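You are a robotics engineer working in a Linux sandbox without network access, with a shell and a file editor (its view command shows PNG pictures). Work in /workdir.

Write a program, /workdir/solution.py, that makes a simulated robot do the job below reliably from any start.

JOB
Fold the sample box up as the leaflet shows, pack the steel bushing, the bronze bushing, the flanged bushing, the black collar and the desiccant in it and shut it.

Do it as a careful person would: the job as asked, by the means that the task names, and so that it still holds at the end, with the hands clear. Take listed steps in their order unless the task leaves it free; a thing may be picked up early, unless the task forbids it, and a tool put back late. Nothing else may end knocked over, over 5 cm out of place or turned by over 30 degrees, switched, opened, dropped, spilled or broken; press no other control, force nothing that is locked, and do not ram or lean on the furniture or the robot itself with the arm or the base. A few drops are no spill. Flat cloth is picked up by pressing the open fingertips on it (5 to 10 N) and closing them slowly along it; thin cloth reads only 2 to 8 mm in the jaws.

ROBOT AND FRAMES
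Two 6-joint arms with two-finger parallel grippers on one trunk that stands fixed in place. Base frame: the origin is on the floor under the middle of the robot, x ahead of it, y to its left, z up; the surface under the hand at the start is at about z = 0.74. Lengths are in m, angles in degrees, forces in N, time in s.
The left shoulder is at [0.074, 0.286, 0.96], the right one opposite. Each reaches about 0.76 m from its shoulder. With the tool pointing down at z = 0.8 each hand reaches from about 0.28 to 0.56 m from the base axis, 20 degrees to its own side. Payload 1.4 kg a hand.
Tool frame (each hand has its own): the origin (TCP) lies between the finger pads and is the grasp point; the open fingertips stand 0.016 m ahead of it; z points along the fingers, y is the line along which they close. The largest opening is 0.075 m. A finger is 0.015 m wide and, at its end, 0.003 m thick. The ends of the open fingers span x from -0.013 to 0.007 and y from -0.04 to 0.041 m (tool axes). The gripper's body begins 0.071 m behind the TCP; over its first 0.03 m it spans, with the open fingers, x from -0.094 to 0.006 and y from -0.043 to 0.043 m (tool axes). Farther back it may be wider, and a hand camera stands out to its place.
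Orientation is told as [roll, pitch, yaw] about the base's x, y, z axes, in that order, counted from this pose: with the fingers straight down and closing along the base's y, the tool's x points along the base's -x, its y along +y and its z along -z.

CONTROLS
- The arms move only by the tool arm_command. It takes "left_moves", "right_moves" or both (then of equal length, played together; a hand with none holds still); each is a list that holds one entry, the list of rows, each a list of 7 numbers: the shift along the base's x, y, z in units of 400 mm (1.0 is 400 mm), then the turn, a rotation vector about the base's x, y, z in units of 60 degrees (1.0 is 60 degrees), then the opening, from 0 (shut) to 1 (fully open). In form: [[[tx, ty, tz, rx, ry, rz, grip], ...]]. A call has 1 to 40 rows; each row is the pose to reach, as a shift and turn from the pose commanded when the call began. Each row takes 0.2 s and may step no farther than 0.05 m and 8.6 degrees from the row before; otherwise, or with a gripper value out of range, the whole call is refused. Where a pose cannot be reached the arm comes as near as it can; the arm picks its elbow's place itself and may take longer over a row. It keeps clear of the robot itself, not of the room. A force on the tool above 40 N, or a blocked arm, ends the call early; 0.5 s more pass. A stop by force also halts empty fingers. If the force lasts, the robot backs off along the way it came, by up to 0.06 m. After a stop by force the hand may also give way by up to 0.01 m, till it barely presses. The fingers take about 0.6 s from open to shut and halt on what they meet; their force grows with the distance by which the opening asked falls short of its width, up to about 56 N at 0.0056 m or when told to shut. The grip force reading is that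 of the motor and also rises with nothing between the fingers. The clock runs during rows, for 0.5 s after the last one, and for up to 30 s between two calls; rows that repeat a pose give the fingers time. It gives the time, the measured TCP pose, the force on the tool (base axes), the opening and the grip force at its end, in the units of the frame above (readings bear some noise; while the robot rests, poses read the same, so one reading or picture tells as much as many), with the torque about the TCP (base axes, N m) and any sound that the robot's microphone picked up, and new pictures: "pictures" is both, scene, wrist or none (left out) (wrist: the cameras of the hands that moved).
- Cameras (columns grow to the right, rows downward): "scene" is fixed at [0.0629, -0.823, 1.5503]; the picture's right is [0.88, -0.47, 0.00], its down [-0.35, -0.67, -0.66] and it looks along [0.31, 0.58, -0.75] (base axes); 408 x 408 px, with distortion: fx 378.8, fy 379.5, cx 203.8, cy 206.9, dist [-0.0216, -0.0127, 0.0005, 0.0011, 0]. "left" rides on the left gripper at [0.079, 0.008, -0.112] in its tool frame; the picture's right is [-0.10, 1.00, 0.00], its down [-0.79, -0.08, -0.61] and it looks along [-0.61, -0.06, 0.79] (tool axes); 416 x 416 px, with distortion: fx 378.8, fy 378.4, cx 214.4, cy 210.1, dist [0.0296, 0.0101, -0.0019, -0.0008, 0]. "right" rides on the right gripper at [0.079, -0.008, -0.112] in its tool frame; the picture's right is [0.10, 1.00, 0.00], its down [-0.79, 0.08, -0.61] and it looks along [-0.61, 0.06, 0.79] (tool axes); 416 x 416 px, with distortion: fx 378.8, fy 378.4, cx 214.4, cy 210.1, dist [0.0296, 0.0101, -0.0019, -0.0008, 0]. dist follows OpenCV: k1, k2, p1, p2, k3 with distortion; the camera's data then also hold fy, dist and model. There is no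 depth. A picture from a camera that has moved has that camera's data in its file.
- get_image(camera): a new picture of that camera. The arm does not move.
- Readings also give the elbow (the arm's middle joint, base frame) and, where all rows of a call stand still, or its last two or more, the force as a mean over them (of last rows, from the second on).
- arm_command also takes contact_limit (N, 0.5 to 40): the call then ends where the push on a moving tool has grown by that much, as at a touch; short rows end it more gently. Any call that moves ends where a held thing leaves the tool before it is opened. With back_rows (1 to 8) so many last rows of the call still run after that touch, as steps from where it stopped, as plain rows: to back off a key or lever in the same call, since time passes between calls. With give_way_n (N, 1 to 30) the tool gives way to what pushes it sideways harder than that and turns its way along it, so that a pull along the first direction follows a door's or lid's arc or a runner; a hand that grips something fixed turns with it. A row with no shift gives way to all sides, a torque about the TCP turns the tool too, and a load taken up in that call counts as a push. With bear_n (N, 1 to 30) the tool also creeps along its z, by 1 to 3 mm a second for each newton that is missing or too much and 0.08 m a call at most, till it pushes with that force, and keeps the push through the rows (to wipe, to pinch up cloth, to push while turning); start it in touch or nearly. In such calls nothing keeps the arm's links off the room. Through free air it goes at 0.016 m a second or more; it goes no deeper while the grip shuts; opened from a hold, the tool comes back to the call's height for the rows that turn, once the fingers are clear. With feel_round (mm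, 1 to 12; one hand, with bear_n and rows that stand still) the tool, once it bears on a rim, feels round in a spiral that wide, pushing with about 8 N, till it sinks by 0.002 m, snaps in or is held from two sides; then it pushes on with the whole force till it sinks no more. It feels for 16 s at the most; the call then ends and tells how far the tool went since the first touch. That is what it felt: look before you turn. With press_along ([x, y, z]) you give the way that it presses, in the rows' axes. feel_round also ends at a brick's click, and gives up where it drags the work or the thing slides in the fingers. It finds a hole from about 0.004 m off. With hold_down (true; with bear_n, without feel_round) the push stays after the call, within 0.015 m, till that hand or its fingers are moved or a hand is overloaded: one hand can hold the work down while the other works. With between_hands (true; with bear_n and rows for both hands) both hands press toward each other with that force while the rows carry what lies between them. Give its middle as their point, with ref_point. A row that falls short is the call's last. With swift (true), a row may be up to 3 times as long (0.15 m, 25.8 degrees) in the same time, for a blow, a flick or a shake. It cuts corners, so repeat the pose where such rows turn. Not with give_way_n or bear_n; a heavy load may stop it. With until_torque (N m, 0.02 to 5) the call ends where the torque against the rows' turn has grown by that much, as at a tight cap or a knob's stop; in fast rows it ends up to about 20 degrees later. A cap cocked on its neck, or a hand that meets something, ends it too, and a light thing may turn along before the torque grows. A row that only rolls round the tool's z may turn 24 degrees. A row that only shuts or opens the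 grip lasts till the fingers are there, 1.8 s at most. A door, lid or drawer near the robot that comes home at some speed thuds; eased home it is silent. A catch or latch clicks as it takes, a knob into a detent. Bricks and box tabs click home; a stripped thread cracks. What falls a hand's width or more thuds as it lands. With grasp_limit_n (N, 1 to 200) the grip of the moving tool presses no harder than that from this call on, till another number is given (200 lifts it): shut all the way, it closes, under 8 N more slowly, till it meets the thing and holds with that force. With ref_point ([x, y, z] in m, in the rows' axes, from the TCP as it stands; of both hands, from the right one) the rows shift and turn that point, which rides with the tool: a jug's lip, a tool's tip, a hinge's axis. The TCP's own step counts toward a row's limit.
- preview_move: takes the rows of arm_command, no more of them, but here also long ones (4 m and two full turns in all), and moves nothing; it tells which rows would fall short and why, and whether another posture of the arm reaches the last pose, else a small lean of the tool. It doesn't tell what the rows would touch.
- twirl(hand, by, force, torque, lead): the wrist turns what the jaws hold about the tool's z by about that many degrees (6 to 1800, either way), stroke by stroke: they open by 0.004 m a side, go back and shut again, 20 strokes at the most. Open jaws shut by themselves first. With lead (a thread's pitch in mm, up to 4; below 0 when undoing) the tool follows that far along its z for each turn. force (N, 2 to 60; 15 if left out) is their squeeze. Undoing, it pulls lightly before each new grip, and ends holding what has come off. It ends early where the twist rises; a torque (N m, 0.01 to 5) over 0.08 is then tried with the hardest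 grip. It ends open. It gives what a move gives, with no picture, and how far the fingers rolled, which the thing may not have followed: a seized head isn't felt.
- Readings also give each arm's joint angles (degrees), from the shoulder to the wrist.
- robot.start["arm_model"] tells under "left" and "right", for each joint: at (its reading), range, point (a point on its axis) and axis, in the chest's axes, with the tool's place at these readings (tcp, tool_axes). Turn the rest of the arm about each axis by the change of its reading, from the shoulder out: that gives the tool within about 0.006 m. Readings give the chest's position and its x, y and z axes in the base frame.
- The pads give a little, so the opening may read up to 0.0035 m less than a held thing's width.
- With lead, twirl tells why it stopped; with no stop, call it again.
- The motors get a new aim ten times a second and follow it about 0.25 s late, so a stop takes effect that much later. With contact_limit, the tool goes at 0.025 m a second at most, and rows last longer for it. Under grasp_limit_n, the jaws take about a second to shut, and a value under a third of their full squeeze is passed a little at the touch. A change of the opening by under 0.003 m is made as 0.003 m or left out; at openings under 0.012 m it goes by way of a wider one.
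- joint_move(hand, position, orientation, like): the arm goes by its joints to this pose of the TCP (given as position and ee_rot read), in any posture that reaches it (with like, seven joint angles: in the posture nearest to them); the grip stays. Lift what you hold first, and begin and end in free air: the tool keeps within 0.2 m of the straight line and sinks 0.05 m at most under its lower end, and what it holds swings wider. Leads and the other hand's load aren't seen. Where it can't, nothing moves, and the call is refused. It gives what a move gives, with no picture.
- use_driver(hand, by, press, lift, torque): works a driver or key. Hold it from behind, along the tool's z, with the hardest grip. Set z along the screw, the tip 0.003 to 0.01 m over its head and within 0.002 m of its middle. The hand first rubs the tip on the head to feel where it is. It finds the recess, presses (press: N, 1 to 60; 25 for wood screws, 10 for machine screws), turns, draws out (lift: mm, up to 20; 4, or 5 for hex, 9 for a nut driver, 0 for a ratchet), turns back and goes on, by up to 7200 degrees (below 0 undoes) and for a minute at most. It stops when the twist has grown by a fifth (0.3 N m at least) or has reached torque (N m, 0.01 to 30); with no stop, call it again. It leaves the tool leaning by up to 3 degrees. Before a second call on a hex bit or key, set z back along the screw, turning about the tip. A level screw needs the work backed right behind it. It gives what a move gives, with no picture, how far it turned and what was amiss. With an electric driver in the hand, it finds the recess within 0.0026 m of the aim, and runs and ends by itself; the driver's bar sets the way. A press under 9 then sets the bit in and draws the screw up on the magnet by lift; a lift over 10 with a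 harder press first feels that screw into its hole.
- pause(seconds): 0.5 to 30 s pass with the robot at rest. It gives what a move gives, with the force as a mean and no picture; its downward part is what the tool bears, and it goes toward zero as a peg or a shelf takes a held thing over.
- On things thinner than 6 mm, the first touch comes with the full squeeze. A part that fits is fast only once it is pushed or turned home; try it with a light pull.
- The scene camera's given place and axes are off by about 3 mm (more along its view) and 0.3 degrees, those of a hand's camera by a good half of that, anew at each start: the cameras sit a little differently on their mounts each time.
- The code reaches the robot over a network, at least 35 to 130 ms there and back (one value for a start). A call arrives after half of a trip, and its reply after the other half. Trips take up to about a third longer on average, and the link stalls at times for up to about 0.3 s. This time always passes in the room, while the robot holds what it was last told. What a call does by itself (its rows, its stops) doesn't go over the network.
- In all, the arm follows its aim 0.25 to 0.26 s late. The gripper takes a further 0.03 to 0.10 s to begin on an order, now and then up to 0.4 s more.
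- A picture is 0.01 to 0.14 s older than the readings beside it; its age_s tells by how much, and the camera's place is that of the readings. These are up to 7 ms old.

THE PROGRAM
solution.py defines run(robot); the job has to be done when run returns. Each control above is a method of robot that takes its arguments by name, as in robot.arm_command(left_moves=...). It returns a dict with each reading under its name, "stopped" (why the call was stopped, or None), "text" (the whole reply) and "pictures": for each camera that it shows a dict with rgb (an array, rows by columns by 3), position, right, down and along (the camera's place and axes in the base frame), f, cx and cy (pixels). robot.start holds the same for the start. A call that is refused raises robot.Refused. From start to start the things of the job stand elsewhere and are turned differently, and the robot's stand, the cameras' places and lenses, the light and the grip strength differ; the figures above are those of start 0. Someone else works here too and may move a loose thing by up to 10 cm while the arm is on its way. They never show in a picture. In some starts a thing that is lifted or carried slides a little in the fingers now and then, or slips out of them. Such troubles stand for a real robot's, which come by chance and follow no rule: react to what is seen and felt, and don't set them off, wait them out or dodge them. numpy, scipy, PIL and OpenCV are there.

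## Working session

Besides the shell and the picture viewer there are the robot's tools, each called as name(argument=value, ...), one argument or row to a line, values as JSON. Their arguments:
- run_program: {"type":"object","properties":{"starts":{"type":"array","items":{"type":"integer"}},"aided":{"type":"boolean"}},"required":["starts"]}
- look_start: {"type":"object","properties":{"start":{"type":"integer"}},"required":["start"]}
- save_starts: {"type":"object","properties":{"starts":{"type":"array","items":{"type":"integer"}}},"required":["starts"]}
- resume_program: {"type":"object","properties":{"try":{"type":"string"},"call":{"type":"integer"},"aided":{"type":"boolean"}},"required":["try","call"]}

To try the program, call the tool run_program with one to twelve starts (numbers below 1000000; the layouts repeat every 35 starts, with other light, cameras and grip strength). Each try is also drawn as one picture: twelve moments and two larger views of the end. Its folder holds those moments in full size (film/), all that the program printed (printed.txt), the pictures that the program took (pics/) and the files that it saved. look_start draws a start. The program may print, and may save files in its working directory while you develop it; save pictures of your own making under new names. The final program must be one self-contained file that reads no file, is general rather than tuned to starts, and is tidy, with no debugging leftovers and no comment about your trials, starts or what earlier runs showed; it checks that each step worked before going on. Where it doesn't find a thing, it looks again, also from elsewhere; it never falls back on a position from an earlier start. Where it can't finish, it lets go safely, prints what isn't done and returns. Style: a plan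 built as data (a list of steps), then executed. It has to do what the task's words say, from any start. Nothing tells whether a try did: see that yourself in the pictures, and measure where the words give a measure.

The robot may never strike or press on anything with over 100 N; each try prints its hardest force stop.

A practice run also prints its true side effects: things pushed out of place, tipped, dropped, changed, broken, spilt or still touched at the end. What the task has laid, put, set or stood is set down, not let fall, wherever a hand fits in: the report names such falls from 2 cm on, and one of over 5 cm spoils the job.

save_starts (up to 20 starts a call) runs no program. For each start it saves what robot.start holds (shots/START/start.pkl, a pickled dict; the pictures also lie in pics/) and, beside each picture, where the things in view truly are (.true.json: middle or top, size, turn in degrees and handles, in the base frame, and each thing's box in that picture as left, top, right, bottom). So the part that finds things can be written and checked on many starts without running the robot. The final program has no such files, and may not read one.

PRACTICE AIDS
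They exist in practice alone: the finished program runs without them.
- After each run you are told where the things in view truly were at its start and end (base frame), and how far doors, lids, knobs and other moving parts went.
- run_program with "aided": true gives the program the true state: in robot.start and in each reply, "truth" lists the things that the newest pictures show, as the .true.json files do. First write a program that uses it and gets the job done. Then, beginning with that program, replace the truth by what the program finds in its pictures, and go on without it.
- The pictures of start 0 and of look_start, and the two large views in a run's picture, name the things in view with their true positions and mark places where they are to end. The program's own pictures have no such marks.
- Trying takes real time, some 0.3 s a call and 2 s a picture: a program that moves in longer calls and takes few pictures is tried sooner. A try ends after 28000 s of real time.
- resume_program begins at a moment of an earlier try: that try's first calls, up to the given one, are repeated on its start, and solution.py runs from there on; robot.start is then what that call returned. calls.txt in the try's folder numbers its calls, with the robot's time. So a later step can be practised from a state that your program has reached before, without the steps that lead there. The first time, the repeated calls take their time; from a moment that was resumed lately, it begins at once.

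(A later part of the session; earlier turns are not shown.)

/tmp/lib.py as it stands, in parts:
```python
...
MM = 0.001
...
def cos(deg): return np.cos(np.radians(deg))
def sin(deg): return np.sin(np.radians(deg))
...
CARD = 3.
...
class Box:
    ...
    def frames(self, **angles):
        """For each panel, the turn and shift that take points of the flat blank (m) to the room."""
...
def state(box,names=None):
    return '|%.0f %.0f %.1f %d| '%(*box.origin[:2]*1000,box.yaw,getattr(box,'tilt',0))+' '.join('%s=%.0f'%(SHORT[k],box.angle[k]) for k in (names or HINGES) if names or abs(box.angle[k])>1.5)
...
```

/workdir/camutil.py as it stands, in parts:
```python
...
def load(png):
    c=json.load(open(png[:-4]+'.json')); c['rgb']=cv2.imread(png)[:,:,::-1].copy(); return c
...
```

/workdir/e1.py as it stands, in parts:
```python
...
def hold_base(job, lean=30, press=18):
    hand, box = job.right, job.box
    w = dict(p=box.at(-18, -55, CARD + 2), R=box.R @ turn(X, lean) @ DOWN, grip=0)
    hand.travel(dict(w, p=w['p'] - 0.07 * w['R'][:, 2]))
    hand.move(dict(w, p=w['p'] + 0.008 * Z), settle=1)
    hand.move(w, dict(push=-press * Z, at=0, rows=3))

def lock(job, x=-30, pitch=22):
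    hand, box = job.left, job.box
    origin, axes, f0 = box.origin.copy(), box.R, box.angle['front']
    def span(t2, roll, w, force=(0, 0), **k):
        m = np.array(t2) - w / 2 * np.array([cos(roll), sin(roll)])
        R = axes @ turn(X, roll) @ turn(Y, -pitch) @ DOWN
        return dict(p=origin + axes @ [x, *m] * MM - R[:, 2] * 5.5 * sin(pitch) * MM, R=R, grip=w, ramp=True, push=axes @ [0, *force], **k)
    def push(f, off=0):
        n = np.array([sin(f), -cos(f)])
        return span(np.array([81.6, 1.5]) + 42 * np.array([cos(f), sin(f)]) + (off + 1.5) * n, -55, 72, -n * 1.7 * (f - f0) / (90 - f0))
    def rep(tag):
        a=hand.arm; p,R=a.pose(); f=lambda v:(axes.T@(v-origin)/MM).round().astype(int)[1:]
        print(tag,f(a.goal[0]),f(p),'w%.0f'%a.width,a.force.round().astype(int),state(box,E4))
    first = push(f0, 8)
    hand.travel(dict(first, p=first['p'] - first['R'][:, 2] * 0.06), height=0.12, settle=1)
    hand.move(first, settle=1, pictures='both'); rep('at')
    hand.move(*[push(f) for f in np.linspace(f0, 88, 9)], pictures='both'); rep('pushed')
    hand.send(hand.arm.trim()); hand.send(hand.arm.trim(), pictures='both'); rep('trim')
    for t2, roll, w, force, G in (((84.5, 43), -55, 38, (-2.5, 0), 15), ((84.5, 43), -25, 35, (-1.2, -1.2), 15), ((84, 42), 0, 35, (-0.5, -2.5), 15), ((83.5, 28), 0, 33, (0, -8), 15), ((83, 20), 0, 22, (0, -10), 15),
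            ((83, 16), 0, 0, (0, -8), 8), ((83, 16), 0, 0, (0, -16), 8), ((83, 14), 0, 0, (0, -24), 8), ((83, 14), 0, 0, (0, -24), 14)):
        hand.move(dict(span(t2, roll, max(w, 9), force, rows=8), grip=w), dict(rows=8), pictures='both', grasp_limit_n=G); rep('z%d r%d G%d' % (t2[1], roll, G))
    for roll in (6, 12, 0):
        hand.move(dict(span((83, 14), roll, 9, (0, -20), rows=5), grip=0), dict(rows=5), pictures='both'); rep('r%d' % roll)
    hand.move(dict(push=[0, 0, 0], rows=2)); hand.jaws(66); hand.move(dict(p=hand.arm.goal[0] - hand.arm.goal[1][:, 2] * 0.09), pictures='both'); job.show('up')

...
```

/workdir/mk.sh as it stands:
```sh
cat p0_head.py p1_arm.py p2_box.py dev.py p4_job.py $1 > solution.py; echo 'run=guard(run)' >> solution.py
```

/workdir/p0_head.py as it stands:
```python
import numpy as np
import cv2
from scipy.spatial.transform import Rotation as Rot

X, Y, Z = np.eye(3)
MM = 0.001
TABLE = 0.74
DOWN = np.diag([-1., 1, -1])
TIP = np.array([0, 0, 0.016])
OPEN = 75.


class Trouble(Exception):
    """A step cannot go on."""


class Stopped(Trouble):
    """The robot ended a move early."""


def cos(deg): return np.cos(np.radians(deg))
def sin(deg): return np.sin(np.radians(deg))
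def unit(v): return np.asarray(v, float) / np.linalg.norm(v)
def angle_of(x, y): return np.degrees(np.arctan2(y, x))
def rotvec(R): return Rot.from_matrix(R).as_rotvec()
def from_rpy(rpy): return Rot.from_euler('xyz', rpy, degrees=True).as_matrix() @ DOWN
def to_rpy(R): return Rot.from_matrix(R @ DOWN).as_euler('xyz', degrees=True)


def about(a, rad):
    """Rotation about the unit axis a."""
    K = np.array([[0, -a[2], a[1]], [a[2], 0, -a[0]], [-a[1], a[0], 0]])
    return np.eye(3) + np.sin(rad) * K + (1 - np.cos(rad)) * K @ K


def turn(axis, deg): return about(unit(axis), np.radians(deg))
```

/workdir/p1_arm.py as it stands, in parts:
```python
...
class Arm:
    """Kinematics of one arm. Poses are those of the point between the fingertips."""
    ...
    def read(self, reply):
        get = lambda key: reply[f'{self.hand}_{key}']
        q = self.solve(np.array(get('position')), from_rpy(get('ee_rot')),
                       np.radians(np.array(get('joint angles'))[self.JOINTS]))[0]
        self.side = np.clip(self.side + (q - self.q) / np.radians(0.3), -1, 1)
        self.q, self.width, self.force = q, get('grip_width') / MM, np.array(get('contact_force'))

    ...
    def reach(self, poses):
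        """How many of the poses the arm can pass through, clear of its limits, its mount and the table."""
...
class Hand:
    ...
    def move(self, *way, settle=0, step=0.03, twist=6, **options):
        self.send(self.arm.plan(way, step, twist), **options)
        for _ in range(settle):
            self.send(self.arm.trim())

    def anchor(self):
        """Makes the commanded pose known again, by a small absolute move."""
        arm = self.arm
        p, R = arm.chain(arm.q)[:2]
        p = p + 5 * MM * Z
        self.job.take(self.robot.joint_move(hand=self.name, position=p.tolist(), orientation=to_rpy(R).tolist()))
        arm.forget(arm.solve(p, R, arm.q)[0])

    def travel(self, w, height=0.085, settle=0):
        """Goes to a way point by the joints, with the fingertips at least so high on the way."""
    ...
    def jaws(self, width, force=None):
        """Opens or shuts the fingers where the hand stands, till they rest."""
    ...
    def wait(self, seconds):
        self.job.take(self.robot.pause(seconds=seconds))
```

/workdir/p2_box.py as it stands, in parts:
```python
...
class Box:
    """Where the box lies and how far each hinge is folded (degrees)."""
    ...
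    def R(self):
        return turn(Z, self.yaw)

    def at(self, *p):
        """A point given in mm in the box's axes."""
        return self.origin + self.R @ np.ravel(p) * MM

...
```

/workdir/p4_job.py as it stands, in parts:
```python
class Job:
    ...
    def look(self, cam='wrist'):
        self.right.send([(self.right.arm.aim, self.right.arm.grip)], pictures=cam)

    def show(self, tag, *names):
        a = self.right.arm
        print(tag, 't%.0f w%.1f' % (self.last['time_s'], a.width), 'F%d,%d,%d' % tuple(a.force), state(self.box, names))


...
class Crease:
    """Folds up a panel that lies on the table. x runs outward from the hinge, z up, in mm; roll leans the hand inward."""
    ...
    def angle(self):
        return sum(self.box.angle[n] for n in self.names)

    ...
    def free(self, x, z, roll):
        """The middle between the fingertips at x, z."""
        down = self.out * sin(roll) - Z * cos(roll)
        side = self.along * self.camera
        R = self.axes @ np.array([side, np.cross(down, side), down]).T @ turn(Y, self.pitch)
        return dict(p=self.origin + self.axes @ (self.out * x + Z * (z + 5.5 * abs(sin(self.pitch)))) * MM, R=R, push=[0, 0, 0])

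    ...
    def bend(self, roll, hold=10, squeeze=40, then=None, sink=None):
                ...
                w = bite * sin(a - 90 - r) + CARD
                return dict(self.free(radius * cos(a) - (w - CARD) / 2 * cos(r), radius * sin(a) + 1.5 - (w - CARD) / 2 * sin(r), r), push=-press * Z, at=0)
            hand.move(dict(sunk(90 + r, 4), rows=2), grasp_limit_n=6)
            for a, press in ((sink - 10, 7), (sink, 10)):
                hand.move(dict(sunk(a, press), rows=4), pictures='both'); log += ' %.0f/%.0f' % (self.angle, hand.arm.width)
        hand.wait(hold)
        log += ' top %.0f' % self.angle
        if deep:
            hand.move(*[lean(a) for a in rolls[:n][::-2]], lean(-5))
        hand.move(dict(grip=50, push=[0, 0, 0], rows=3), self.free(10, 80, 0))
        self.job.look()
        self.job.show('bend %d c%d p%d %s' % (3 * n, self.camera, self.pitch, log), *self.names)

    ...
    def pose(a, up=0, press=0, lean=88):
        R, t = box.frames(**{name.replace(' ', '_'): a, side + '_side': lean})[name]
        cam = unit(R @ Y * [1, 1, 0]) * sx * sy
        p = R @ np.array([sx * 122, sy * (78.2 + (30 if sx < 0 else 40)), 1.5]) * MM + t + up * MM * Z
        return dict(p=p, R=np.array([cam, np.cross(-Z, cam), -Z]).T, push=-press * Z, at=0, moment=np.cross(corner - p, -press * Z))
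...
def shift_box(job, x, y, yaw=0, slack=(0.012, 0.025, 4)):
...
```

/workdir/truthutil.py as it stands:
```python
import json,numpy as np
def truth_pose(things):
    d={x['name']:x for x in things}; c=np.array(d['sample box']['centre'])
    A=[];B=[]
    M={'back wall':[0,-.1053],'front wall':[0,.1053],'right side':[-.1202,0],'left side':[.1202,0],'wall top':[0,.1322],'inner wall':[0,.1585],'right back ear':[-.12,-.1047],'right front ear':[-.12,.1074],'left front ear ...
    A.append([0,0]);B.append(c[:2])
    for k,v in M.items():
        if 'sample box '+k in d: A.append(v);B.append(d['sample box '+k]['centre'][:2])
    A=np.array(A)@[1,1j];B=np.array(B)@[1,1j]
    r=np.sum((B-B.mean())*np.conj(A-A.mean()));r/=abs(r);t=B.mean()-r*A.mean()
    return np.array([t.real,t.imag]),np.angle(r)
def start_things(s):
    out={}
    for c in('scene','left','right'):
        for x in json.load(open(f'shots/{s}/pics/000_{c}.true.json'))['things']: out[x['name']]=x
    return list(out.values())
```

resume_program(
  try="053_start18",
  call=364,
  aided=true,
)

```text
start 18: the program ran to its end; ended at 841 s after 20 calls; force stops 0; side effects: ship box is still touched; ship box front is still touched; ship box inner is still touched; picture: runs/056_start18/film.png
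truly, at the start (base frame, m): sample box middle [0.44, -0.05, 0.741], turned 172.0 degrees; steel bushing middle [0.452, 0.182, 0.75], turned -140.0 degrees; sample box inside top [0.439, -0.052, 0.743], turned 172.0 degrees; bronze bushing middle [0.378, 0.263, 0.75], turned -98.0 degrees; flanged bushing middle [0.555, 0.176, 0.75], turned 108.0 degrees; black collar middle [0.534, 0.37, 0.748], turned 83.0 degrees; desiccant middle [0.618, 0.286, 0.75], turned -32.0 degrees; sample box right side middle [0.321, -0.034, 0.741], turned to 0.0 degrees (shut 90.0, open 0.0); sample box right front ear middle [0.336, 0.073, 0.741], turned to -0.0 degrees (shut 90.0, open 0.0); sample box right back ear middle [0.306, -0.137, 0.741], turned to 0.0 degrees (shut 90.0, open 0.0); sample box inner wall middle [0.461, 0.107, 0.741], turned to 0.0 degrees (shut 90.0, open 0.0); sample box front wall middle [0.454, 0.054, 0.741], turned to -0.0 degrees (shut 90.0, open 0.0); sample box wall top middle [0.458, 0.081, 0.741], turned to -0.0 degrees (shut 90.0, open 0.0); sample box back wall middle [0.425, -0.154, 0.741], turned to -0.0 degrees (shut 90.0, open 0.0); sample box right lid wing middle [0.302, -0.241, 0.741], turned to 0.0 degrees (shut 90.0, open 0.0); sample box lid middle [0.411, -0.253, 0.741], turned to 0.0 degrees (shut 90.0, open 0.0)
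truly, at the end (base frame, m): sample box middle [0.395, -0.189, 0.741], turned 179.0 degrees; sample box inside top [0.395, -0.191, 0.743], turned 179.0 degrees; bronze bushing middle [0.378, 0.263, 0.75], turned -98.0 degrees; desiccant middle [0.618, 0.286, 0.75], turned -32.0 degrees; sample box right front ear middle [0.326, -0.11, 0.768], turned to 90.8 degrees (shut 90.0, open 0.0); sample box inner wall middle [0.396, -0.127, 0.78], turned to 113.9 degrees (shut 90.0, open 0.0); sample box wall top middle [0.396, -0.109, 0.792], turned to 16.3 degrees (shut 90.0, open 0.0); sample box front wall middle [0.396, -0.108, 0.765], turned to 90.6 degrees (shut 90.0, open 0.0); sample box back wall middle [0.393, -0.294, 0.742], turned to 0.1 degrees (shut 90.0, open 0.0); sample box right back ear middle [0.321, -0.27, 0.768], turned to 82.5 degrees (shut 90.0, open 0.0); sample box right side middle [0.296, -0.188, 0.765], turned to 83.8 degrees (shut 90.0, open 0.0); sample box left back ear middle [0.467, -0.273, 0.768], turned to 79.7 degrees (shut 90.0, open 0.0); sample box left side middle [0.494, -0.191, 0.765], turned to 83.8 degrees (shut 90.0, open 0.0); sample box lid middle [0.392, -0.394, 0.742], turned to -0.1 degrees (shut 90.0, open 0.0); sample box right lid wing middle [0.283, -0.396, 0.748], turned to 20.6 degrees (shut 90.0, open 0.0); sample box left lid wing middle [0.502, -0.399, 0.743], turned to 4.0 degrees (shut 90.0, open 0.0)
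truly, parts that move: sample box right side turns from 90 (shut) to 0 (open) degrees: 0 at the start, 0 to 84 on the way, 83.8 at the end; sample box right front ear turns from 90 (shut) to 0 (open) degrees: -0 at the start, -0 to 90.8 on the way, 90.8 at the end; sample box right back ear turns from 90 (shut) to 0 (open) degrees: 0 at the start, 0 to 82.5 on the way, 82.5 at the end; sample box inner wall turns from 90 (shut) to 0 (open) degrees: 0 at the start, 0 to 113.9 on the way, 113.9 at the end; sample box front wall turns from 90 (shut) to 0 (open) degrees: -0 at the start, -0 to 90.6 on the way, 90.6 at the end; sample box wall top turns from 90 (shut) to 0 (open) degrees: -0 at the start, -0 to 16.3 on the way, 16.3 at the end; sample box back wall turns from 90 (shut) to 0 (open) degrees: -0 at the start, -0 to 0.1 on the way, 0.1 at the end; sample box right lid wing turns from 90 (shut) to 0 (open) degrees: 0 at the start, 0 to 20.6 on the way, 20.6 at the end
held t816 w0.0 F1,-2,20 |395 -189 -0.8 0| fr=31 top=5 in=77 ns=84 nfe=83 nbe=82 nw=21 fs=85 ffe=82 fbe=80 fw=4
at [103  46] [103  45] w72 [ 1  1 -4] |395 -189 -0.8 0| fr=31 top=5 in=77 ns=84 fs=85 nfe=83 ffe=82
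pushed [65 74] [75 62] w72 [-3  8  2] |395 -189 -0.8 0| fr=67 top=5 in=77 ns=83 fs=83 nfe=85 ffe=85
trim [65 74] [71 65] w72 [ 2  2 -5] |395 -189 -0.8 0| fr=73 top=5 in=77 ns=82 fs=83 nfe=86 ffe=86
z43 r-55 G15 [75 60] [79 52] w38 [0 2 3] |395 -189 -0.8 0| fr=75 top=5 in=77 ns=82 fs=82 nfe=87 ffe=87
z43 r-25 G15 [69 52] [70 50] w35 [-3  6  3] |395 -189 -0.8 0| fr=85 top=7 in=92 ns=82 fs=82 nfe=89 ffe=89
z42 r0 G15 [66 44] [65 44] w35 [-4  8  4] |395 -189 -0.8 0| fr=90 top=10 in=109 ns=82 fs=82 nfe=90 ffe=90
ERR stopped in row 11 (left hand): the held thing left the tool; the commanded pose is now the measured one
```

```bash
cd /workdir
python3 - <<'E'
s=open('p1_arm.py').read()
s=s.replace("""    def anchor(self):""","""    def persist(self, *way, **options):
        \"\"\"A move in which the card may slide off the fingers without ending it.\"\"\"
        for _ in range(3):
            try:
                return self.move(*way, **options)
            except Stopped as stop:
                if 'held thing' not in str(stop):
                    raise

    def anchor(self):""")
open('p1_arm.py','w').write(s)
s=open('e_lock.py').read()
s=s.replace("hand.move(dict(span(","hand.persist(dict(span(")
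open('e_lock.py','w').write(s)
E
cat e_lock.py > e1.py; cat >> e1.py <<'E'
def run(robot):
    job=Job(robot,ns=84,fs=85,top=5,nfe=82,ffe=82,fr=31,**{'in':77}); job.look('both'); box=job.box
    hold_base(job); job.look('both'); job.show('held')
    lock(job)
E
sed -i "s/^E4=.*/E4=F+('near side','far side')/" e1.py; sh mk.sh e1.py
```

```text
(no output)
```

resume_program(
  try="053_start18",
  call=364,
  aided=true,
)

```text
start 18: the program ran to its end; ended at 873 s after 31 calls; force stops 0; side effects: ship box is still touched; picture: runs/057_start18/film.png
truly, at the start (base frame, m): sample box middle [0.44, -0.05, 0.741], turned 172.0 degrees; steel bushing middle [0.452, 0.182, 0.75], turned -140.0 degrees; sample box inside top [0.439, -0.052, 0.743], turned 172.0 degrees; bronze bushing middle [0.378, 0.263, 0.75], turned -98.0 degrees; flanged bushing middle [0.555, 0.176, 0.75], turned 108.0 degrees; black collar middle [0.534, 0.37, 0.748], turned 83.0 degrees; desiccant middle [0.618, 0.286, 0.75], turned -32.0 degrees; sample box right side middle [0.321, -0.034, 0.741], turned to 0.0 degrees (shut 90.0, open 0.0); sample box right front ear middle [0.336, 0.073, 0.741], turned to -0.0 degrees (shut 90.0, open 0.0); sample box right back ear middle [0.306, -0.137, 0.741], turned to 0.0 degrees (shut 90.0, open 0.0); sample box inner wall middle [0.461, 0.107, 0.741], turned to 0.0 degrees (shut 90.0, open 0.0); sample box front wall middle [0.454, 0.054, 0.741], turned to -0.0 degrees (shut 90.0, open 0.0); sample box wall top middle [0.458, 0.081, 0.741], turned to -0.0 degrees (shut 90.0, open 0.0); sample box back wall middle [0.425, -0.154, 0.741], turned to -0.0 degrees (shut 90.0, open 0.0); sample box right lid wing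 middle [0.302, -0.241, 0.741], turned to 0.0 degrees (shut 90.0, open 0.0); sample box lid middle [0.411, -0.253, 0.741], turned to 0.0 degrees (shut 90.0, open 0.0)
truly, at the end (base frame, m): sample box middle [0.395, -0.189, 0.741], turned 179.0 degrees; sample box inside top [0.395, -0.191, 0.743], turned 179.0 degrees; bronze bushing middle [0.378, 0.263, 0.75], turned -98.0 degrees; desiccant middle [0.618, 0.286, 0.75], turned -32.0 degrees; sample box back wall middle [0.393, -0.294, 0.742], turned to 0.3 degrees (shut 90.0, open 0.0); sample box right back ear middle [0.321, -0.27, 0.768], turned to 82.4 degrees (shut 90.0, open 0.0); sample box right front ear middle [0.326, -0.106, 0.768], turned to 82.9 degrees (shut 90.0, open 0.0); sample box inner wall middle [0.397, -0.097, 0.796], turned to 77.4 degrees (shut 90.0, open 0.0); sample box left back ear middle [0.467, -0.273, 0.767], turned to 79.7 degrees (shut 90.0, open 0.0); sample box right side middle [0.296, -0.188, 0.765], turned to 83.7 degrees (shut 90.0, open 0.0); sample box wall top middle [0.397, -0.078, 0.782], turned to 22.6 degrees (shut 90.0, open 0.0); sample box front wall middle [0.397, -0.093, 0.76], turned to 52.2 degrees (shut 90.0, open 0.0); sample box left side middle [0.494, -0.191, 0.765], turned to 84.6 degrees (shut 90.0, open 0.0); sample box lid middle [0.392, -0.394, 0.742], turned to -0.3 degrees (shut 90.0, open 0.0); sample box left front ear middle [0.466, -0.109, 0.768], turned to 83.2 degrees (shut 90.0, open 0.0); sample box right lid wing middle [0.283, -0.396, 0.748], turned to 20.6 degrees (shut 90.0, open 0.0)
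truly, parts that move: sample box right side turns from 90 (shut) to 0 (open) degrees: 0 at the start, 0 to 87.7 on the way, 83.7 at the end; sample box right front ear turns from 90 (shut) to 0 (open) degrees: -0 at the start, -0 to 90.8 on the way, 82.9 at the end; sample box right back ear turns from 90 (shut) to 0 (open) degrees: 0 at the start, 0 to 82.5 on the way, 82.4 at the end; sample box inner wall turns from 90 (shut) to 0 (open) degrees: 0 at the start, 0 to 125.5 on the way, 77.4 at the end; sample box front wall turns from 90 (shut) to 0 (open) degrees: -0 at the start, -0 to 90.6 on the way, 52.2 at the end; sample box wall top turns from 90 (shut) to 0 (open) degrees: -0 at the start, -0 to 43.8 on the way, 22.6 at the end; sample box back wall turns from 90 (shut) to 0 (open) degrees: -0 at the start, -0 to 0.3 on the way, 0.3 at the end; sample box right lid wing turns from 90 (shut) to 0 (open) degrees: 0 at the start, 0 to 20.6 on the way, 20.6 at the end
held t816 w0.0 F0,0,18 |395 -189 -0.8 0| fr=31 top=5 in=77 ns=84 nfe=83 nbe=82 nw=21 fs=85 ffe=82 fbe=80 fw=4
at [103  46] [103  45] w72 [ 0  0 -4] |395 -189 -0.8 0| fr=31 top=5 in=77 ns=84 fs=85
pushed [65 74] [75 62] w72 [-4  9  3] |395 -189 -0.8 0| fr=67 top=5 in=77 ns=83 fs=83
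trim [65 74] [72 65] w72 [-1  4 -4] |395 -189 -0.8 0| fr=71 top=5 in=77 ns=82 fs=83
z43 r-55 G15 [75 60] [80 51] w38 [0 2 2] |395 -189 -0.8 0| fr=72 top=5 in=77 ns=82 fs=82
z43 r-25 G15 [69 52] [70 49] w35 [-3  5  2] |395 -189 -0.8 0| fr=85 top=7 in=92 ns=82 fs=82
z42 r0 G15 [66 44] [65 44] w35 [-3  7  3] |395 -189 -0.8 0| fr=90 top=10 in=109 ns=82 fs=82
z28 r0 G15 [67 30] [69 32] w33 [ 0  1 11] |395 -189 -0.8 0| fr=91 top=18 in=116 ns=84 fs=84
z20 r0 G15 [72 22] [72 25] w23 [ 0 -4 10] |395 -189 -0.8 0| fr=90 top=26 in=126 ns=86 fs=86
z16 r0 G8 [78 18] [73 21] w20 [ 2 -4  7] |395 -189 -0.8 0| fr=90 top=35 in=124 ns=87 fs=87
z16 r0 G8 [78 18] [75  6] w19 [ 0 -1  8] |395 -189 -0.8 0| fr=90 top=42 in=123 ns=87 fs=87
z14 r0 G8 [78 16] [75  5] w19 [-2  1 18] |395 -189 -0.8 0| fr=90 top=42 in=123 ns=87 fs=87
z14 r0 G14 [78 16] [74  5] w19 [-1  4 16] |395 -189 -0.8 0| fr=90 top=42 in=123 ns=88 fs=88
r6 [78 15] [75  6] w20 [-1  7 19] |395 -189 -0.8 0| fr=90 top=42 in=123 ns=88 fs=88
r12 [78 15] [76  8] w23 [ 1  6 21] |395 -189 -0.8 0| fr=91 top=42 in=123 ns=88 fs=88
r0 [78 16] [76  5] w18 [ 1 -2 12] |395 -189 -0.8 0| fr=90 top=44 in=124 ns=88 fs=88
up t873 w0.0 F1,-1,20 |395 -189 -0.8 0| fr=52 top=23 in=77 ns=84 nfe=83 nbe=82 nw=21 fs=85 ffe=83 fbe=80 fw=4
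```

```bash
cd /workdir
cat > t8.py <<'E'
import json,pickle,numpy as np
exec(open('p0_head.py').read()+open('p1_arm.py').read()+open('p2_box.py').read())
from truthutil import *
for s in range(35):
    th=start_things(s); d={t['name']:t for t in th}
    b=d.get('sample box')
    P=[(t['centre'][0],t['centre'][1]) for t in th if 'box' not in t['name'] and 'centre' in t and t['centre'][1]<0.06]
    print(s,b and (b['centre'][:2],b['yaw']),P)
st=pickle.load(open('shots/18/start.pkl','rb')); a=Arm(st,'left')
for x0,y0,yaw in ((0.40,-0.19,0),(0.40,-0.23,0),(0.40,-0.26,0),(0.37,-0.26,0),(0.37,-0.26,-10),(0.40,-0.26,-10),(0.40,-0.29,-10)):
    b=Box(); b.origin=np.array([x0,y0,TABLE]); b.yaw=yaw; out=[]
    for x in (-30,-55):
        ok=[]
        for pitch in range(10,50,5):
            P=[dict(p=b.at(x,y,z),R=b.R@turn(X,r)@turn(Y,-pitch)@DOWN) for y,z,r in ((125,40,-55),(65,74,-55),(66,44,0),(77,10,0),(70,100,0))]
            if a.reach(P)==5: ok.append(pitch)
        out.append(ok)
    print(x0,y0,yaw,out)
E
python3 t8.py
```

```text
0 ([0.381, -0.292], 169.0) [(0.461, 0.037), (0.49, -0.059), (0.338, 0.009), (0.26, 0.018), (0.666, -0.082)]
1 ([0.434, -0.156], 153.0) []
2 ([0.512, -0.194], -166.0) []
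3 ([0.475, -0.254], -177.0) [(0.676, -0.057), (0.6, 0.054)]
4 ([0.405, -0.231], -151.0) [(0.617, -0.09), (0.461, 0.009)]
5 ([0.459, -0.147], 161.0) [(0.622, 0.043), (0.53, 0.047)]
6 ([0.402, -0.214], -159.0) [(0.41, 0.043)]
7 ([0.472, -0.131], -143.0) []
8 ([0.463, -0.286], 158.0) [(0.562, -0.028), (0.7, 0.034), (0.444, -0.042), (0.401, 0.033)]
9 ([0.409, -0.196], 168.0) [(0.327, 0.036), (0.428, 0.039), (0.539, 0.016)]
10 ([0.488, -0.067], -163.0) []
11 ([0.531, -0.161], 155.0) []
12 ([0.437, -0.013], -173.0) []
13 ([0.483, -0.102], -169.0) []
14 ([0.529, -0.173], 165.0) [(0.387, -0.01)]
15 ([0.491, -0.295], -167.0) [(0.405, 0.057)]
16 ([0.337, -0.189], 179.0) [(0.453, 0.041)]
17 ([0.482, -0.277], -157.0) [(0.32, 0.025), (0.538, 0.007), (0.65, 0.0)]
18 ([0.44, -0.05], 172.0) []
19 ([0.468, -0.227], 177.0) [(0.631, -0.086), (0.53, -0.014), (0.419, 0.027)]
20 ([0.46, -0.153], -176.0) []
21 ([0.487, -0.2], -147.0) []
22 ([0.459, -0.203], 166.0) [(0.452, 0.012)]
23 ([0.421, -0.213], -176.0) [(0.528, 0.021), (0.367, 0.018)]
24 ([0.437, -0.227], 150.0) [(0.334, 0.055), (0.434, 0.053), (0.525, 0.004)]
25 ([0.498, -0.005], -158.0) [(0.684, 0.044)]
26 ([0.453, -0.253], 166.0) [(0.442, -0.012), (0.581, 0.028)]
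27 ([0.508, -0.23], 166.0) [(0.501, -0.007)]
28 ([0.411, -0.188], -172.0) [(0.411, 0.04), (0.527, 0.032), (0.601, 0.037)]
29 ([0.478, -0.142], 159.0) []
30 ([0.477, -0.087], -159.0) []
31 ([0.414, -0.119], 148.0) []
32 ([0.382, -0.256], -172.0) [(0.516, 0.017), (0.588, -0.007)]
33 ([0.369, -0.282], 175.0) [(0.411, -0.073), (0.305, -0.048)]
34 ([0.407, -0.271], -170.0) [(0.327, -0.066), (0.53, 0.003), (0.578, -0.077), (0.665, 0.015)]
0.4 -0.19 0 [[15, 20, 25, 30, 35, 40], [10, 15, 20, 25, 30, 35, 40]]
0.4 -0.23 0 [[25, 30, 35, 40], [20, 25, 30, 35, 40]]
0.4 -0.26 0 [[40], [35, 40]]
0.37 -0.26 0 [[35, 40], [30, 35, 40]]
0.37 -0.26 -10 [[30, 35, 40], [25, 30, 35, 40]]
0.4 -0.26 -10 [[35, 40], [30, 35, 40]]
0.4 -0.29 -10 [[40], [40]]
```

```bash
cd /workdir && python3 - <<'E'
s=open('p4_job.py').read()
s=s.replace("""            hand.move(*[lean(a) for a in rolls[:n][::-2]], lean(-5))""","""            hand.move(*[lean(a) for a in rolls[:n][::-2]], lean(-5 if roll else -25))""")
s=s.replace("""self.free(10, 80, 0))""","""self.free(10 if roll else 28, 80, 0))""")
open('p4_job.py','w').write(s)
E
cat > e_lock.py <<'E'
E4=F+('near side','far side')
def hold_base(job, lean=30, press=18):
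    hand, box = job.right, job.box
    w = dict(p=box.at(-18, -55, CARD + 2), R=box.R @ turn(X, lean) @ DOWN, grip=0)
    hand.travel(dict(w, p=w['p'] - 0.07 * w['R'][:, 2]))
    hand.move(dict(w, p=w['p'] + 0.008 * Z), settle=1)
    hand.move(w, dict(push=-press * Z, at=0, rows=3))

class Front:
    def __init__(self, job, x=-30, pitch=28):
        self.job, self.hand, self.box, self.x, self.pitch = job, job.left, job.box, x, pitch
        self.origin, self.axes = self.box.origin.copy(), self.box.R

    def span(self, t2, roll, w, force=(0, 0), **k):
        m = np.array(t2) - w / 2 * np.array([cos(roll), sin(roll)])
        R = self.axes @ turn(X, roll) @ turn(Y, -self.pitch) @ DOWN
        return dict(dict(p=self.origin + self.axes @ [self.x, *m] * MM - R[:, 2] * 5.5 * sin(self.pitch) * MM, R=R, grip=w, ramp=True, push=self.axes @ [0, *force]), **k)

    def outside(self, panel, y, front, off=0, force=0):
        R, t = self.box.frames(front=front)[panel]
        spot = self.axes.T @ (R @ [0, y * MM, -off * MM] + t - self.origin) / MM
        return self.span(spot[1:], -55, 72, force * (self.axes.T @ R[:, 2])[1:])

    def rep(self, tag):
        a=self.hand.arm; p,R=a.pose(); f=lambda v:(self.axes.T@(v-self.origin)/MM).round().astype(int)[1:]
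        print(tag,f(a.goal[0]),f(p),'w%.0f'%a.width,a.force.round().astype(int),state(self.box,E4))

    def approach(self, w):
        self.hand.travel(dict(w, p=w['p'] - w['R'][:, 2] * 0.06), height=0.12, settle=1)
        self.hand.move(w, settle=1, pictures='both'); self.rep('at')

    def lift(self, goal=75):
        hand, f0 = self.hand, self.box.angle['front']
        arc = lambda f, force, off=0: self.outside('inner', 147, f, off, force)
        first = self.outside('inner', 152, f0, 6)
        self.approach(first)
        way = [arc(f, min(3, f / 5)) for f in np.arange(f0, goal + 1, 5)]
        back = [arc(f, 0) for f in np.arange(goal - 5, 24, -10)] + [arc(25, 0, 10)]
        hand.persist(*way[:7], pictures='both'); self.rep('half')
        hand.persist(*way[7:], pictures='both'); hand.wait(8); self.rep('top')
        hand.persist(*back, pictures='both'); self.rep('back')

    def lock(self):
        hand, f0, span = self.hand, self.box.angle['front'], self.span
        arc = lambda f, force, off=0: self.outside('front', 123.6, f, off, force)
        hand.move(self.outside('inner', 140, f0, 14), arc(f0, 0, 8), settle=1, pictures='both'); self.rep('at')
        hand.persist(*[arc(f, 2.5 * (f - f0) / (88 - f0)) for f in np.linspace(f0, 88, 9)], pictures='both'); self.rep('pushed')
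        for t2, roll, w, force, G in (((84.5, 43), -55, 38, (-2.5, 0), 15), ((84.5, 43), -25, 35, (-1.2, -1.2), 15), ((84, 42), 0, 35, (-0.5, -2.5), 15), ((83.5, 28), 0, 33, (0, -8), 15), ((83, 20), 0, 22, (0, -10), 15),
                ((83, 18), 0, 0, (0, -8), 15), ((83, 18), 0, 0, (0, -8), 56), ((83, 18), 0, 0, (0, -20), 56)):
            hand.persist(span(t2, roll, max(w, 9), force, rows=8, grip=w), dict(rows=5), pictures='both', grasp_limit_n=G); self.rep('z%d r%d G%d' % (t2[1], roll, G))
        hand.persist(dict(push=[0, 0, 0], rows=2)); hand.jaws(66); hand.move(dict(p=hand.arm.goal[0] - hand.arm.goal[1][:, 2] * 0.09), pictures='both'); self.job.show('up')

E
cat e_lock.py > e1.py; cat >> e1.py <<'E'
def run(robot):
    job=Job(robot,ns=84,fs=85,top=3,nfe=82,ffe=82,**{'in':12}); job.look('both'); box=job.box
    c=Crease(job,['top','inner'],(-18,132),(0,1),49.5)
    c.bend(0,hold=8)
    shift_box(job,0.39,-0.235,0,(0.005,0.005,2))
    hold_base(job); job.look('both'); job.show('held')
    f=Front(job); f.lift(); f.lock()
E
sh mk.sh e1.py
```

```text
(no output)
```

resume_program(
  try="052_start18",
  call=289,
  aided=true,
)

```text
start 18: the program ran to its end; ended at 733 s after 41 calls; force stops 1, the hardest at 40 N; side effects: ship box is still touched; picture: runs/058_start18/film.png
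truly, at the start (base frame, m): sample box middle [0.44, -0.05, 0.741], turned 172.0 degrees; steel bushing middle [0.452, 0.182, 0.75], turned -140.0 degrees; sample box inside top [0.439, -0.052, 0.743], turned 172.0 degrees; bronze bushing middle [0.378, 0.263, 0.75], turned -98.0 degrees; flanged bushing middle [0.555, 0.176, 0.75], turned 108.0 degrees; black collar middle [0.534, 0.37, 0.748], turned 83.0 degrees; desiccant middle [0.618, 0.286, 0.75], turned -32.0 degrees; sample box right side middle [0.321, -0.034, 0.741], turned to 0.0 degrees (shut 90.0, open 0.0); sample box right front ear middle [0.336, 0.073, 0.741], turned to -0.0 degrees (shut 90.0, open 0.0); sample box right back ear middle [0.306, -0.137, 0.741], turned to 0.0 degrees (shut 90.0, open 0.0); sample box inner wall middle [0.461, 0.107, 0.741], turned to 0.0 degrees (shut 90.0, open 0.0); sample box front wall middle [0.454, 0.054, 0.741], turned to -0.0 degrees (shut 90.0, open 0.0); sample box wall top middle [0.458, 0.081, 0.741], turned to -0.0 degrees (shut 90.0, open 0.0); sample box back wall middle [0.425, -0.154, 0.741], turned to -0.0 degrees (shut 90.0, open 0.0); sample box right lid wing middle [0.302, -0.241, 0.741], turned to 0.0 degrees (shut 90.0, open 0.0); sample box lid middle [0.411, -0.253, 0.741], turned to 0.0 degrees (shut 90.0, open 0.0)
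truly, at the end (base frame, m): sample box middle [0.389, -0.234, 0.741], turned 180.0 degrees; steel bushing middle [0.452, 0.182, 0.75], turned -140.0 degrees; sample box inside top [0.389, -0.236, 0.743], turned 180.0 degrees; flanged bushing middle [0.555, 0.176, 0.75], turned 108.0 degrees; black collar middle [0.534, 0.37, 0.748], turned 83.0 degrees; desiccant middle [0.618, 0.286, 0.75], turned -32.0 degrees; sample box inner wall middle [0.39, -0.091, 0.771], turned to 58.6 degrees (shut 90.0, open 0.0); sample box back wall middle [0.388, -0.339, 0.742], turned to 0.2 degrees (shut 90.0, open 0.0); sample box wall top middle [0.39, -0.102, 0.748], turned to 5.5 degrees (shut 90.0, open 0.0); sample box right back ear middle [0.316, -0.315, 0.768], turned to 82.9 degrees (shut 90.0, open 0.0); sample box front wall middle [0.39, -0.129, 0.744], turned to 7.0 degrees (shut 90.0, open 0.0); sample box right front ear middle [0.319, -0.151, 0.768], turned to 81.3 degrees (shut 90.0, open 0.0); sample box left back ear middle [0.461, -0.317, 0.767], turned to 80.1 degrees (shut 90.0, open 0.0); sample box right side middle [0.29, -0.233, 0.765], turned to 83.6 degrees (shut 90.0, open 0.0); sample box left front ear middle [0.459, -0.152, 0.767], turned to 81.3 degrees (shut 90.0, open 0.0); sample box left side middle [0.488, -0.234, 0.765], turned to 85.2 degrees (shut 90.0, open 0.0)
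truly, parts that move: sample box right side turns from 90 (shut) to 0 (open) degrees: 0 at the start, 0 to 83.8 on the way, 83.6 at the end; sample box right front ear turns from 90 (shut) to 0 (open) degrees: -0 at the start, -0 to 81.5 on the way, 81.3 at the end; sample box right back ear turns from 90 (shut) to 0 (open) degrees: 0 at the start, 0 to 83.3 on the way, 82.9 at the end; sample box inner wall turns from 90 (shut) to 0 (open) degrees: 0 at the start, 0 to 101.2 on the way, 58.6 at the end; sample box front wall turns from 90 (shut) to 0 (open) degrees: -0 at the start, -0.2 to 18.2 on the way, 7 at the end; sample box wall top turns from 90 (shut) to 0 (open) degrees: -0 at the start, -0 to 15.3 on the way, 5.5 at the end; sample box back wall turns from 90 (shut) to 0 (open) degrees: -0 at the start, -0 to 0.2 on the way, 0.2 at the end; sample box right lid wing turns from 90 (shut) to 0 (open) degrees: 0 at the start, 0 to 20.6 on the way, 20.6 at the end
bend 0 c-1 p0 34/21 54/11 82/3 87/2 90/2 top 90 t686 w50.3 F4,3,-1 |408 -265 -1.5 0| top=5 in=44
shift t701 w30.4 F0,-1,-1 |389 -234 -0.5 0| top=5 in=43 ns=84 nfe=81 nbe=83 fs=85 ffe=81 fbe=80
held t710 w0.0 F1,-2,19 |389 -234 -0.5 0| top=5 in=43 ns=84 nfe=81 nbe=83 nw=21 fs=85 ffe=81 fbe=80 fw=4
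at [133  41] [133  39] w72 [ 0 -1 -3] |389 -234 -0.3 0| fr=0 top=5 in=43 ns=84 fs=85
half [113  71] [117  63] w72 [ 0  3 -6] |389 -234 -0.3 0| fr=15 top=9 in=53 ns=84 fs=85
top [71 95] [86 72] w72 [-2  7  2] |389 -234 -0.3 0| fr=18 top=15 in=101 ns=84 fs=85
back [126  64] [130  55] w72 [0 0 3] |389 -234 -0.3 0| fr=7 top=6 in=59 ns=84 fs=85
ERR stopped in row 2 (left hand): the force on the tool passed its limit at 40 N (the readings are from after the stop); the commanded pose is now the measured one
```

```bash
cd /workdir; python3 - <<'E'
s=open('e_lock.py').read()
a=s.index("    def lift("); b=s.index("    def lock(")
s=s[:a]+'''    def lift(self, goal=55):
        hand, box = self.hand, self.box
        f0, top, fold = box.angle['front'], box.angle['top'], box.angle['top'] + box.angle['inner']
        def held(front, slope, width=0, force=0, up=0):
            R, t = box.frames(front=front, top=top, inner=slope - front - top)['inner']
            spot = self.axes.T @ (R @ [0, 158 * MM, CARD / 2 * MM] + t - self.origin) / MM
            return self.span(spot[1:] + [0, up], slope - 90, 0, force * np.array([-sin(front), cos(front)]), grip=width, ramp=False)
        R, t = box.frames()['inner']
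        edge = (self.axes.T @ (R @ [0, 181.5 * MM, 0] + t - self.origin) / MM)[1:]
        first = self.span(edge - [9, 19], 0, 0, grip=46)
        hand.travel(dict(first, p=first['p'] + 0.035 * Z), height=0.11, settle=1)
        hand.move(first, settle=1, pictures='both'); self.rep('at')
        hand.persist(dict(held(f0, 90), rows=8), dict(rows=4), pictures='both', grasp_limit_n=40); self.rep('pinched')
        way = [held(f, max(90, f + 45), 0, min(3.5, (f - f0) / 4)) for f in np.arange(f0, goal + 1, 5)]
        hand.persist(*way, pictures='both'); hand.wait(8); self.rep('top')
        hand.persist(held(40, 85), held(26, 76), pictures='both'); self.rep('back')
        hand.jaws(30)
        hand.move(held(26, 76, 30, 0, 45), pictures='both'); self.rep('free')

'''+s[b:]
s=s.replace("hand.move(self.outside('inner', 140, f0, 14), arc(f0, 0, 8), settle=1, pictures='both'); self.rep('at')","self.approach(arc(f0, 0, 6))")
open('e_lock.py','w').write(s)
E
cat e_lock.py > e1.py; cat >> e1.py <<'E'
def run(robot):
    job=Job(robot,ns=84,fs=85,top=5,nfe=82,ffe=82,**{'in':43}); job.look('both'); box=job.box
    hold_base(job); job.look('both'); job.show('held')
    f=Front(job); f.lift(); f.lock()
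E
sh mk.sh e1.py; grep -n "" runs/058_start18/calls.txt | sed -n '305,322p' | tr '\n' ';'
```

```text
305:305 686.2 s arm_command;306:306 687.1 s arm_command;307:307 691.3 s arm_command;308:308 692.2 s arm_command;309:309 693.2 s arm_command;310:310 696.2 s arm_command;311:311 697.4 s arm_command;312:312 698.1 s arm_command;313:313 699.1 s arm_command;314:314 700.1 s arm_command;315:315 700.8 s arm_command;316:316 701.6 s arm_command;317:317 705.8 s arm_command;318:318 707.0 s arm_command;319:319 707.7 s arm_command;320:320 709.1 s arm_command;321:321 709.9 s arm_command;322:322 713.9 s arm_command;
```

resume_program(
  try="058_start18",
  call=316,
  aided=true,
)

```text
start 18: the program ran to its end; ended at 777 s after 35 calls; force stops 0; side effects: ship box is still touched; picture: runs/059_start18/film.png
truly, at the start (base frame, m): sample box middle [0.44, -0.05, 0.741], turned 172.0 degrees; steel bushing middle [0.452, 0.182, 0.75], turned -140.0 degrees; sample box inside top [0.439, -0.052, 0.743], turned 172.0 degrees; bronze bushing middle [0.378, 0.263, 0.75], turned -98.0 degrees; flanged bushing middle [0.555, 0.176, 0.75], turned 108.0 degrees; black collar middle [0.534, 0.37, 0.748], turned 83.0 degrees; desiccant middle [0.618, 0.286, 0.75], turned -32.0 degrees; sample box right side middle [0.321, -0.034, 0.741], turned to 0.0 degrees (shut 90.0, open 0.0); sample box right front ear middle [0.336, 0.073, 0.741], turned to -0.0 degrees (shut 90.0, open 0.0); sample box right back ear middle [0.306, -0.137, 0.741], turned to 0.0 degrees (shut 90.0, open 0.0); sample box inner wall middle [0.461, 0.107, 0.741], turned to 0.0 degrees (shut 90.0, open 0.0); sample box front wall middle [0.454, 0.054, 0.741], turned to -0.0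 degrees (shut 90.0, open 0.0); sample box wall top middle [0.458, 0.081, 0.741], turned to -0.0 degrees (shut 90.0, open 0.0); sample box back wall middle [0.425, -0.154, 0.741], turned to -0.0 degrees (shut 90.0, open 0.0); sample box right lid wing middle [0.302, -0.241, 0.741], turned to 0.0 degrees (shut 90.0, open 0.0); sample box lid middle [0.411, -0.253, 0.741], turned to 0.0 degrees (shut 90.0, open 0.0)
truly, at the end (base frame, m): sample box middle [0.389, -0.233, 0.741], turned 179.0 degrees; sample box inside top [0.389, -0.235, 0.743], turned 179.0 degrees; flanged bushing middle [0.555, 0.176, 0.75], turned 108.0 degrees; black collar middle [0.534, 0.37, 0.748], turned 83.0 degrees; desiccant middle [0.618, 0.286, 0.75], turned -32.0 degrees; sample box back wall middle [0.388, -0.338, 0.742], turned to 0.2 degrees (shut 90.0, open 0.0); sample box right back ear middle [0.315, -0.314, 0.767], turned to 82.8 degrees (shut 90.0, open 0.0); sample box right front ear middle [0.32, -0.15, 0.768], turned to 82.9 degrees (shut 90.0, open 0.0); sample box left back ear middle [0.461, -0.317, 0.767], turned to 80.0 degrees (shut 90.0, open 0.0); sample box right side middle [0.29, -0.232, 0.765], turned to 84.0 degrees (shut 90.0, open 0.0); sample box inner wall middle [0.391, -0.118, 0.799], turned to 59.8 degrees (shut 90.0, open 0.0); sample box wall top middle [0.391, -0.114, 0.775], turned to 5.6 degrees (shut 90.0, open 0.0); sample box left side middle [0.488, -0.234, 0.765], turned to 84.3 degrees (shut 90.0, open 0.0); sample box front wall middle [0.39, -0.134, 0.757], turned to 40.8 degrees (shut 90.0, open 0.0); sample box lid middle [0.387, -0.438, 0.742], turned to -0.2 degrees (shut 90.0, open 0.0); sample box left front ear middle [0.46,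 -0.152, 0.768], turned to 81.8 degrees (shut 90.0, open 0.0)
truly, parts that move: sample box right side turns from 90 (shut) to 0 (open) degrees: 0 at the start, 0 to 84.4 on the way, 84 at the end; sample box right front ear turns from 90 (shut) to 0 (open) degrees: -0 at the start, -0 to 87.2 on the way, 82.9 at the end; sample box right back ear turns from 90 (shut) to 0 (open) degrees: 0 at the start, 0 to 83.3 on the way, 82.8 at the end; sample box inner wall turns from 90 (shut) to 0 (open) degrees: 0 at the start, 0 to 102 on the way, 59.8 at the end; sample box front wall turns from 90 (shut) to 0 (open) degrees: -0 at the start, -0.2 to 78.9 on the way, 40.8 at the end; sample box wall top turns from 90 (shut) to 0 (open) degrees: -0 at the start, -0 to 14.1 on the way, 5.6 at the end; sample box back wall turns from 90 (shut) to 0 (open) degrees: -0 at the start, -0 to 0.3 on the way, 0.2 at the end; sample box right lid wing turns from 90 (shut) to 0 (open) degrees: 0 at the start, 0 to 20.6 on the way, 20.6 at the end
held t712 w0.0 F0,-1,19 |389 -234 -0.5 0| top=5 in=43 ns=84 nfe=81 nbe=83 nw=21 fs=85 ffe=81 fbe=80 fw=4
at [158  19] [156  17] w46 [-4  3  0] |389 -234 -0.5 0| fr=0 top=5 in=43 ns=84 fs=85
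pinched [135  27] [136  30] w2 [-4  7  2] |389 -233 -0.6 0| fr=1 top=12 in=75 ns=84 fs=85
top [108  70] [106  75] w2 [-4 12 -1] |389 -233 -0.6 0| fr=57 top=6 in=37 ns=83 fs=83
back [136  50] [136  49] w2 [ 1 -5 -2] |389 -233 -0.6 0| fr=26 top=5 in=44 ns=83 fs=83
free [136  95] [130 100] w30 [ 0  0 -2] |389 -233 -0.6 0| fr=26 top=5 in=44 ns=83 fs=83
at [104  44] [104  43] w72 [-1  1 -3] |389 -233 -0.6 0| fr=26 top=5 in=44 ns=83 fs=83
pushed [66 74] [77 63] w72 [-4 10  2] |389 -233 -0.6 0| fr=66 top=5 in=44 ns=82 fs=82
z43 r-55 G15 [75 60] [87 47] w52 [-1  6  4] |389 -233 -0.6 0| fr=50 top=5 in=63 ns=82 fs=82
z43 r-25 G15 [70 52] [76 47] w49 [-3  7  3] |389 -233 -0.6 0| fr=64 top=8 in=76 ns=81 fs=81
z42 r0 G15 [66 44] [68 44] w48 [-2  8  3] |389 -233 -0.6 0| fr=79 top=10 in=83 ns=81 fs=81
z28 r0 G15 [67 30] [76 33] w48 [-3  5 12] |389 -233 -0.6 0| fr=72 top=13 in=97 ns=83 fs=83
z20 r0 G15 [72 22] [77 31] w48 [-1 -4 12] |389 -233 -0.6 0| fr=71 top=13 in=98 ns=84 fs=84
z18 r0 G15 [78 20] [77 32] w48 [ 0 -6 11] |389 -233 -0.6 0| fr=69 top=13 in=98 ns=84 fs=84
z18 r0 G56 [78 20] [78 32] w48 [ 0 -4 10] |389 -233 -0.6 0| fr=69 top=10 in=101 ns=84 fs=84
z18 r0 G56 [78 20] [79 30] w48 [-2  1 16] |389 -233 -0.6 0| fr=68 top=10 in=102 ns=84 fs=84
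up t777 w0.0 F0,-1,19 |389 -233 -0.6 0| fr=41 top=6 in=60 ns=84 nfe=83 nbe=83 nw=21 fs=84 ffe=82 fbe=80 fw=4
```

```bash
cd /workdir; python3 - <<'E'
s=open('e_lock.py').read()
s=s.replace("def outside(self, panel, y, front, off=0, force=0):","def outside(self, panel, y, front, off=0, force=0, roll=-55):").replace("self.span(spot[1:], -55, 72,","self.span(spot[1:], roll, 72,")
a=s.index("    def lock(")
s=s[:a]+'''    def lock(self):
        hand, f0, span = self.hand, self.box.angle['front'], self.span
        arc = lambda f, force, off=0: self.outside('front', 123.6, f, off, force, np.interp(f, [30, 80], [-55, -72]))
        self.approach(arc(f0, 0, 6))
        force = 4
        hand.persist(*[arc(f, force * (f - f0) / (88 - f0)) for f in np.linspace(f0, 88, 9)], pictures='both'); self.rep('pushed')
        for _ in range(3):
            short = (hand.arm.pose()[0] - hand.arm.goal[0]) @ self.axes[:, 1] / MM
            if short < 3: break
            force += 0.2 * short
            hand.persist(dict(arc(88, force), rows=3), pictures='both'); self.rep('F%.1f' % force)
        for t2, roll, w, force, G in (((84.5, 43), -72, 36, (-force, 0), 15), ((84.5, 43), -30, 34, (-2, -1.2), 15), ((84, 42), 0, 34, (-0.5, -2.5), 15), ((83.5, 28), 0, 32, (0, -8), 15), ((83, 20), 0, 22, (0, -10), 15),
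                ((83, 18), 0, 0, (0, -8), 15), ((83, 18), 0, 0, (0, -8), 56), ((83, 18), 0, 0, (0, -20), 56)):
            hand.persist(span(t2, roll, max(w, 9), force, rows=8, grip=w), dict(rows=5), pictures='both', grasp_limit_n=G); self.rep('z%d r%d G%d' % (t2[1], roll, G))
        hand.persist(dict(push=[0, 0, 0], rows=2)); hand.jaws(66); hand.move(dict(p=hand.arm.goal[0] - hand.arm.goal[1][:, 2] * 0.09), pictures='both'); self.job.show('up')

'''
open('e_lock.py','w').write(s)
E
cat e_lock.py > e1.py; cat >> e1.py <<'E'
def run(robot):
    job=Job(robot,ns=84,fs=85,top=5,nfe=82,ffe=82,**{'in':43}); job.look('both'); box=job.box
    hold_base(job); job.look('both'); job.show('held')
    f=Front(job); f.lift(); f.lock()
E
sh mk.sh e1.py
```

```text
(no output)
```

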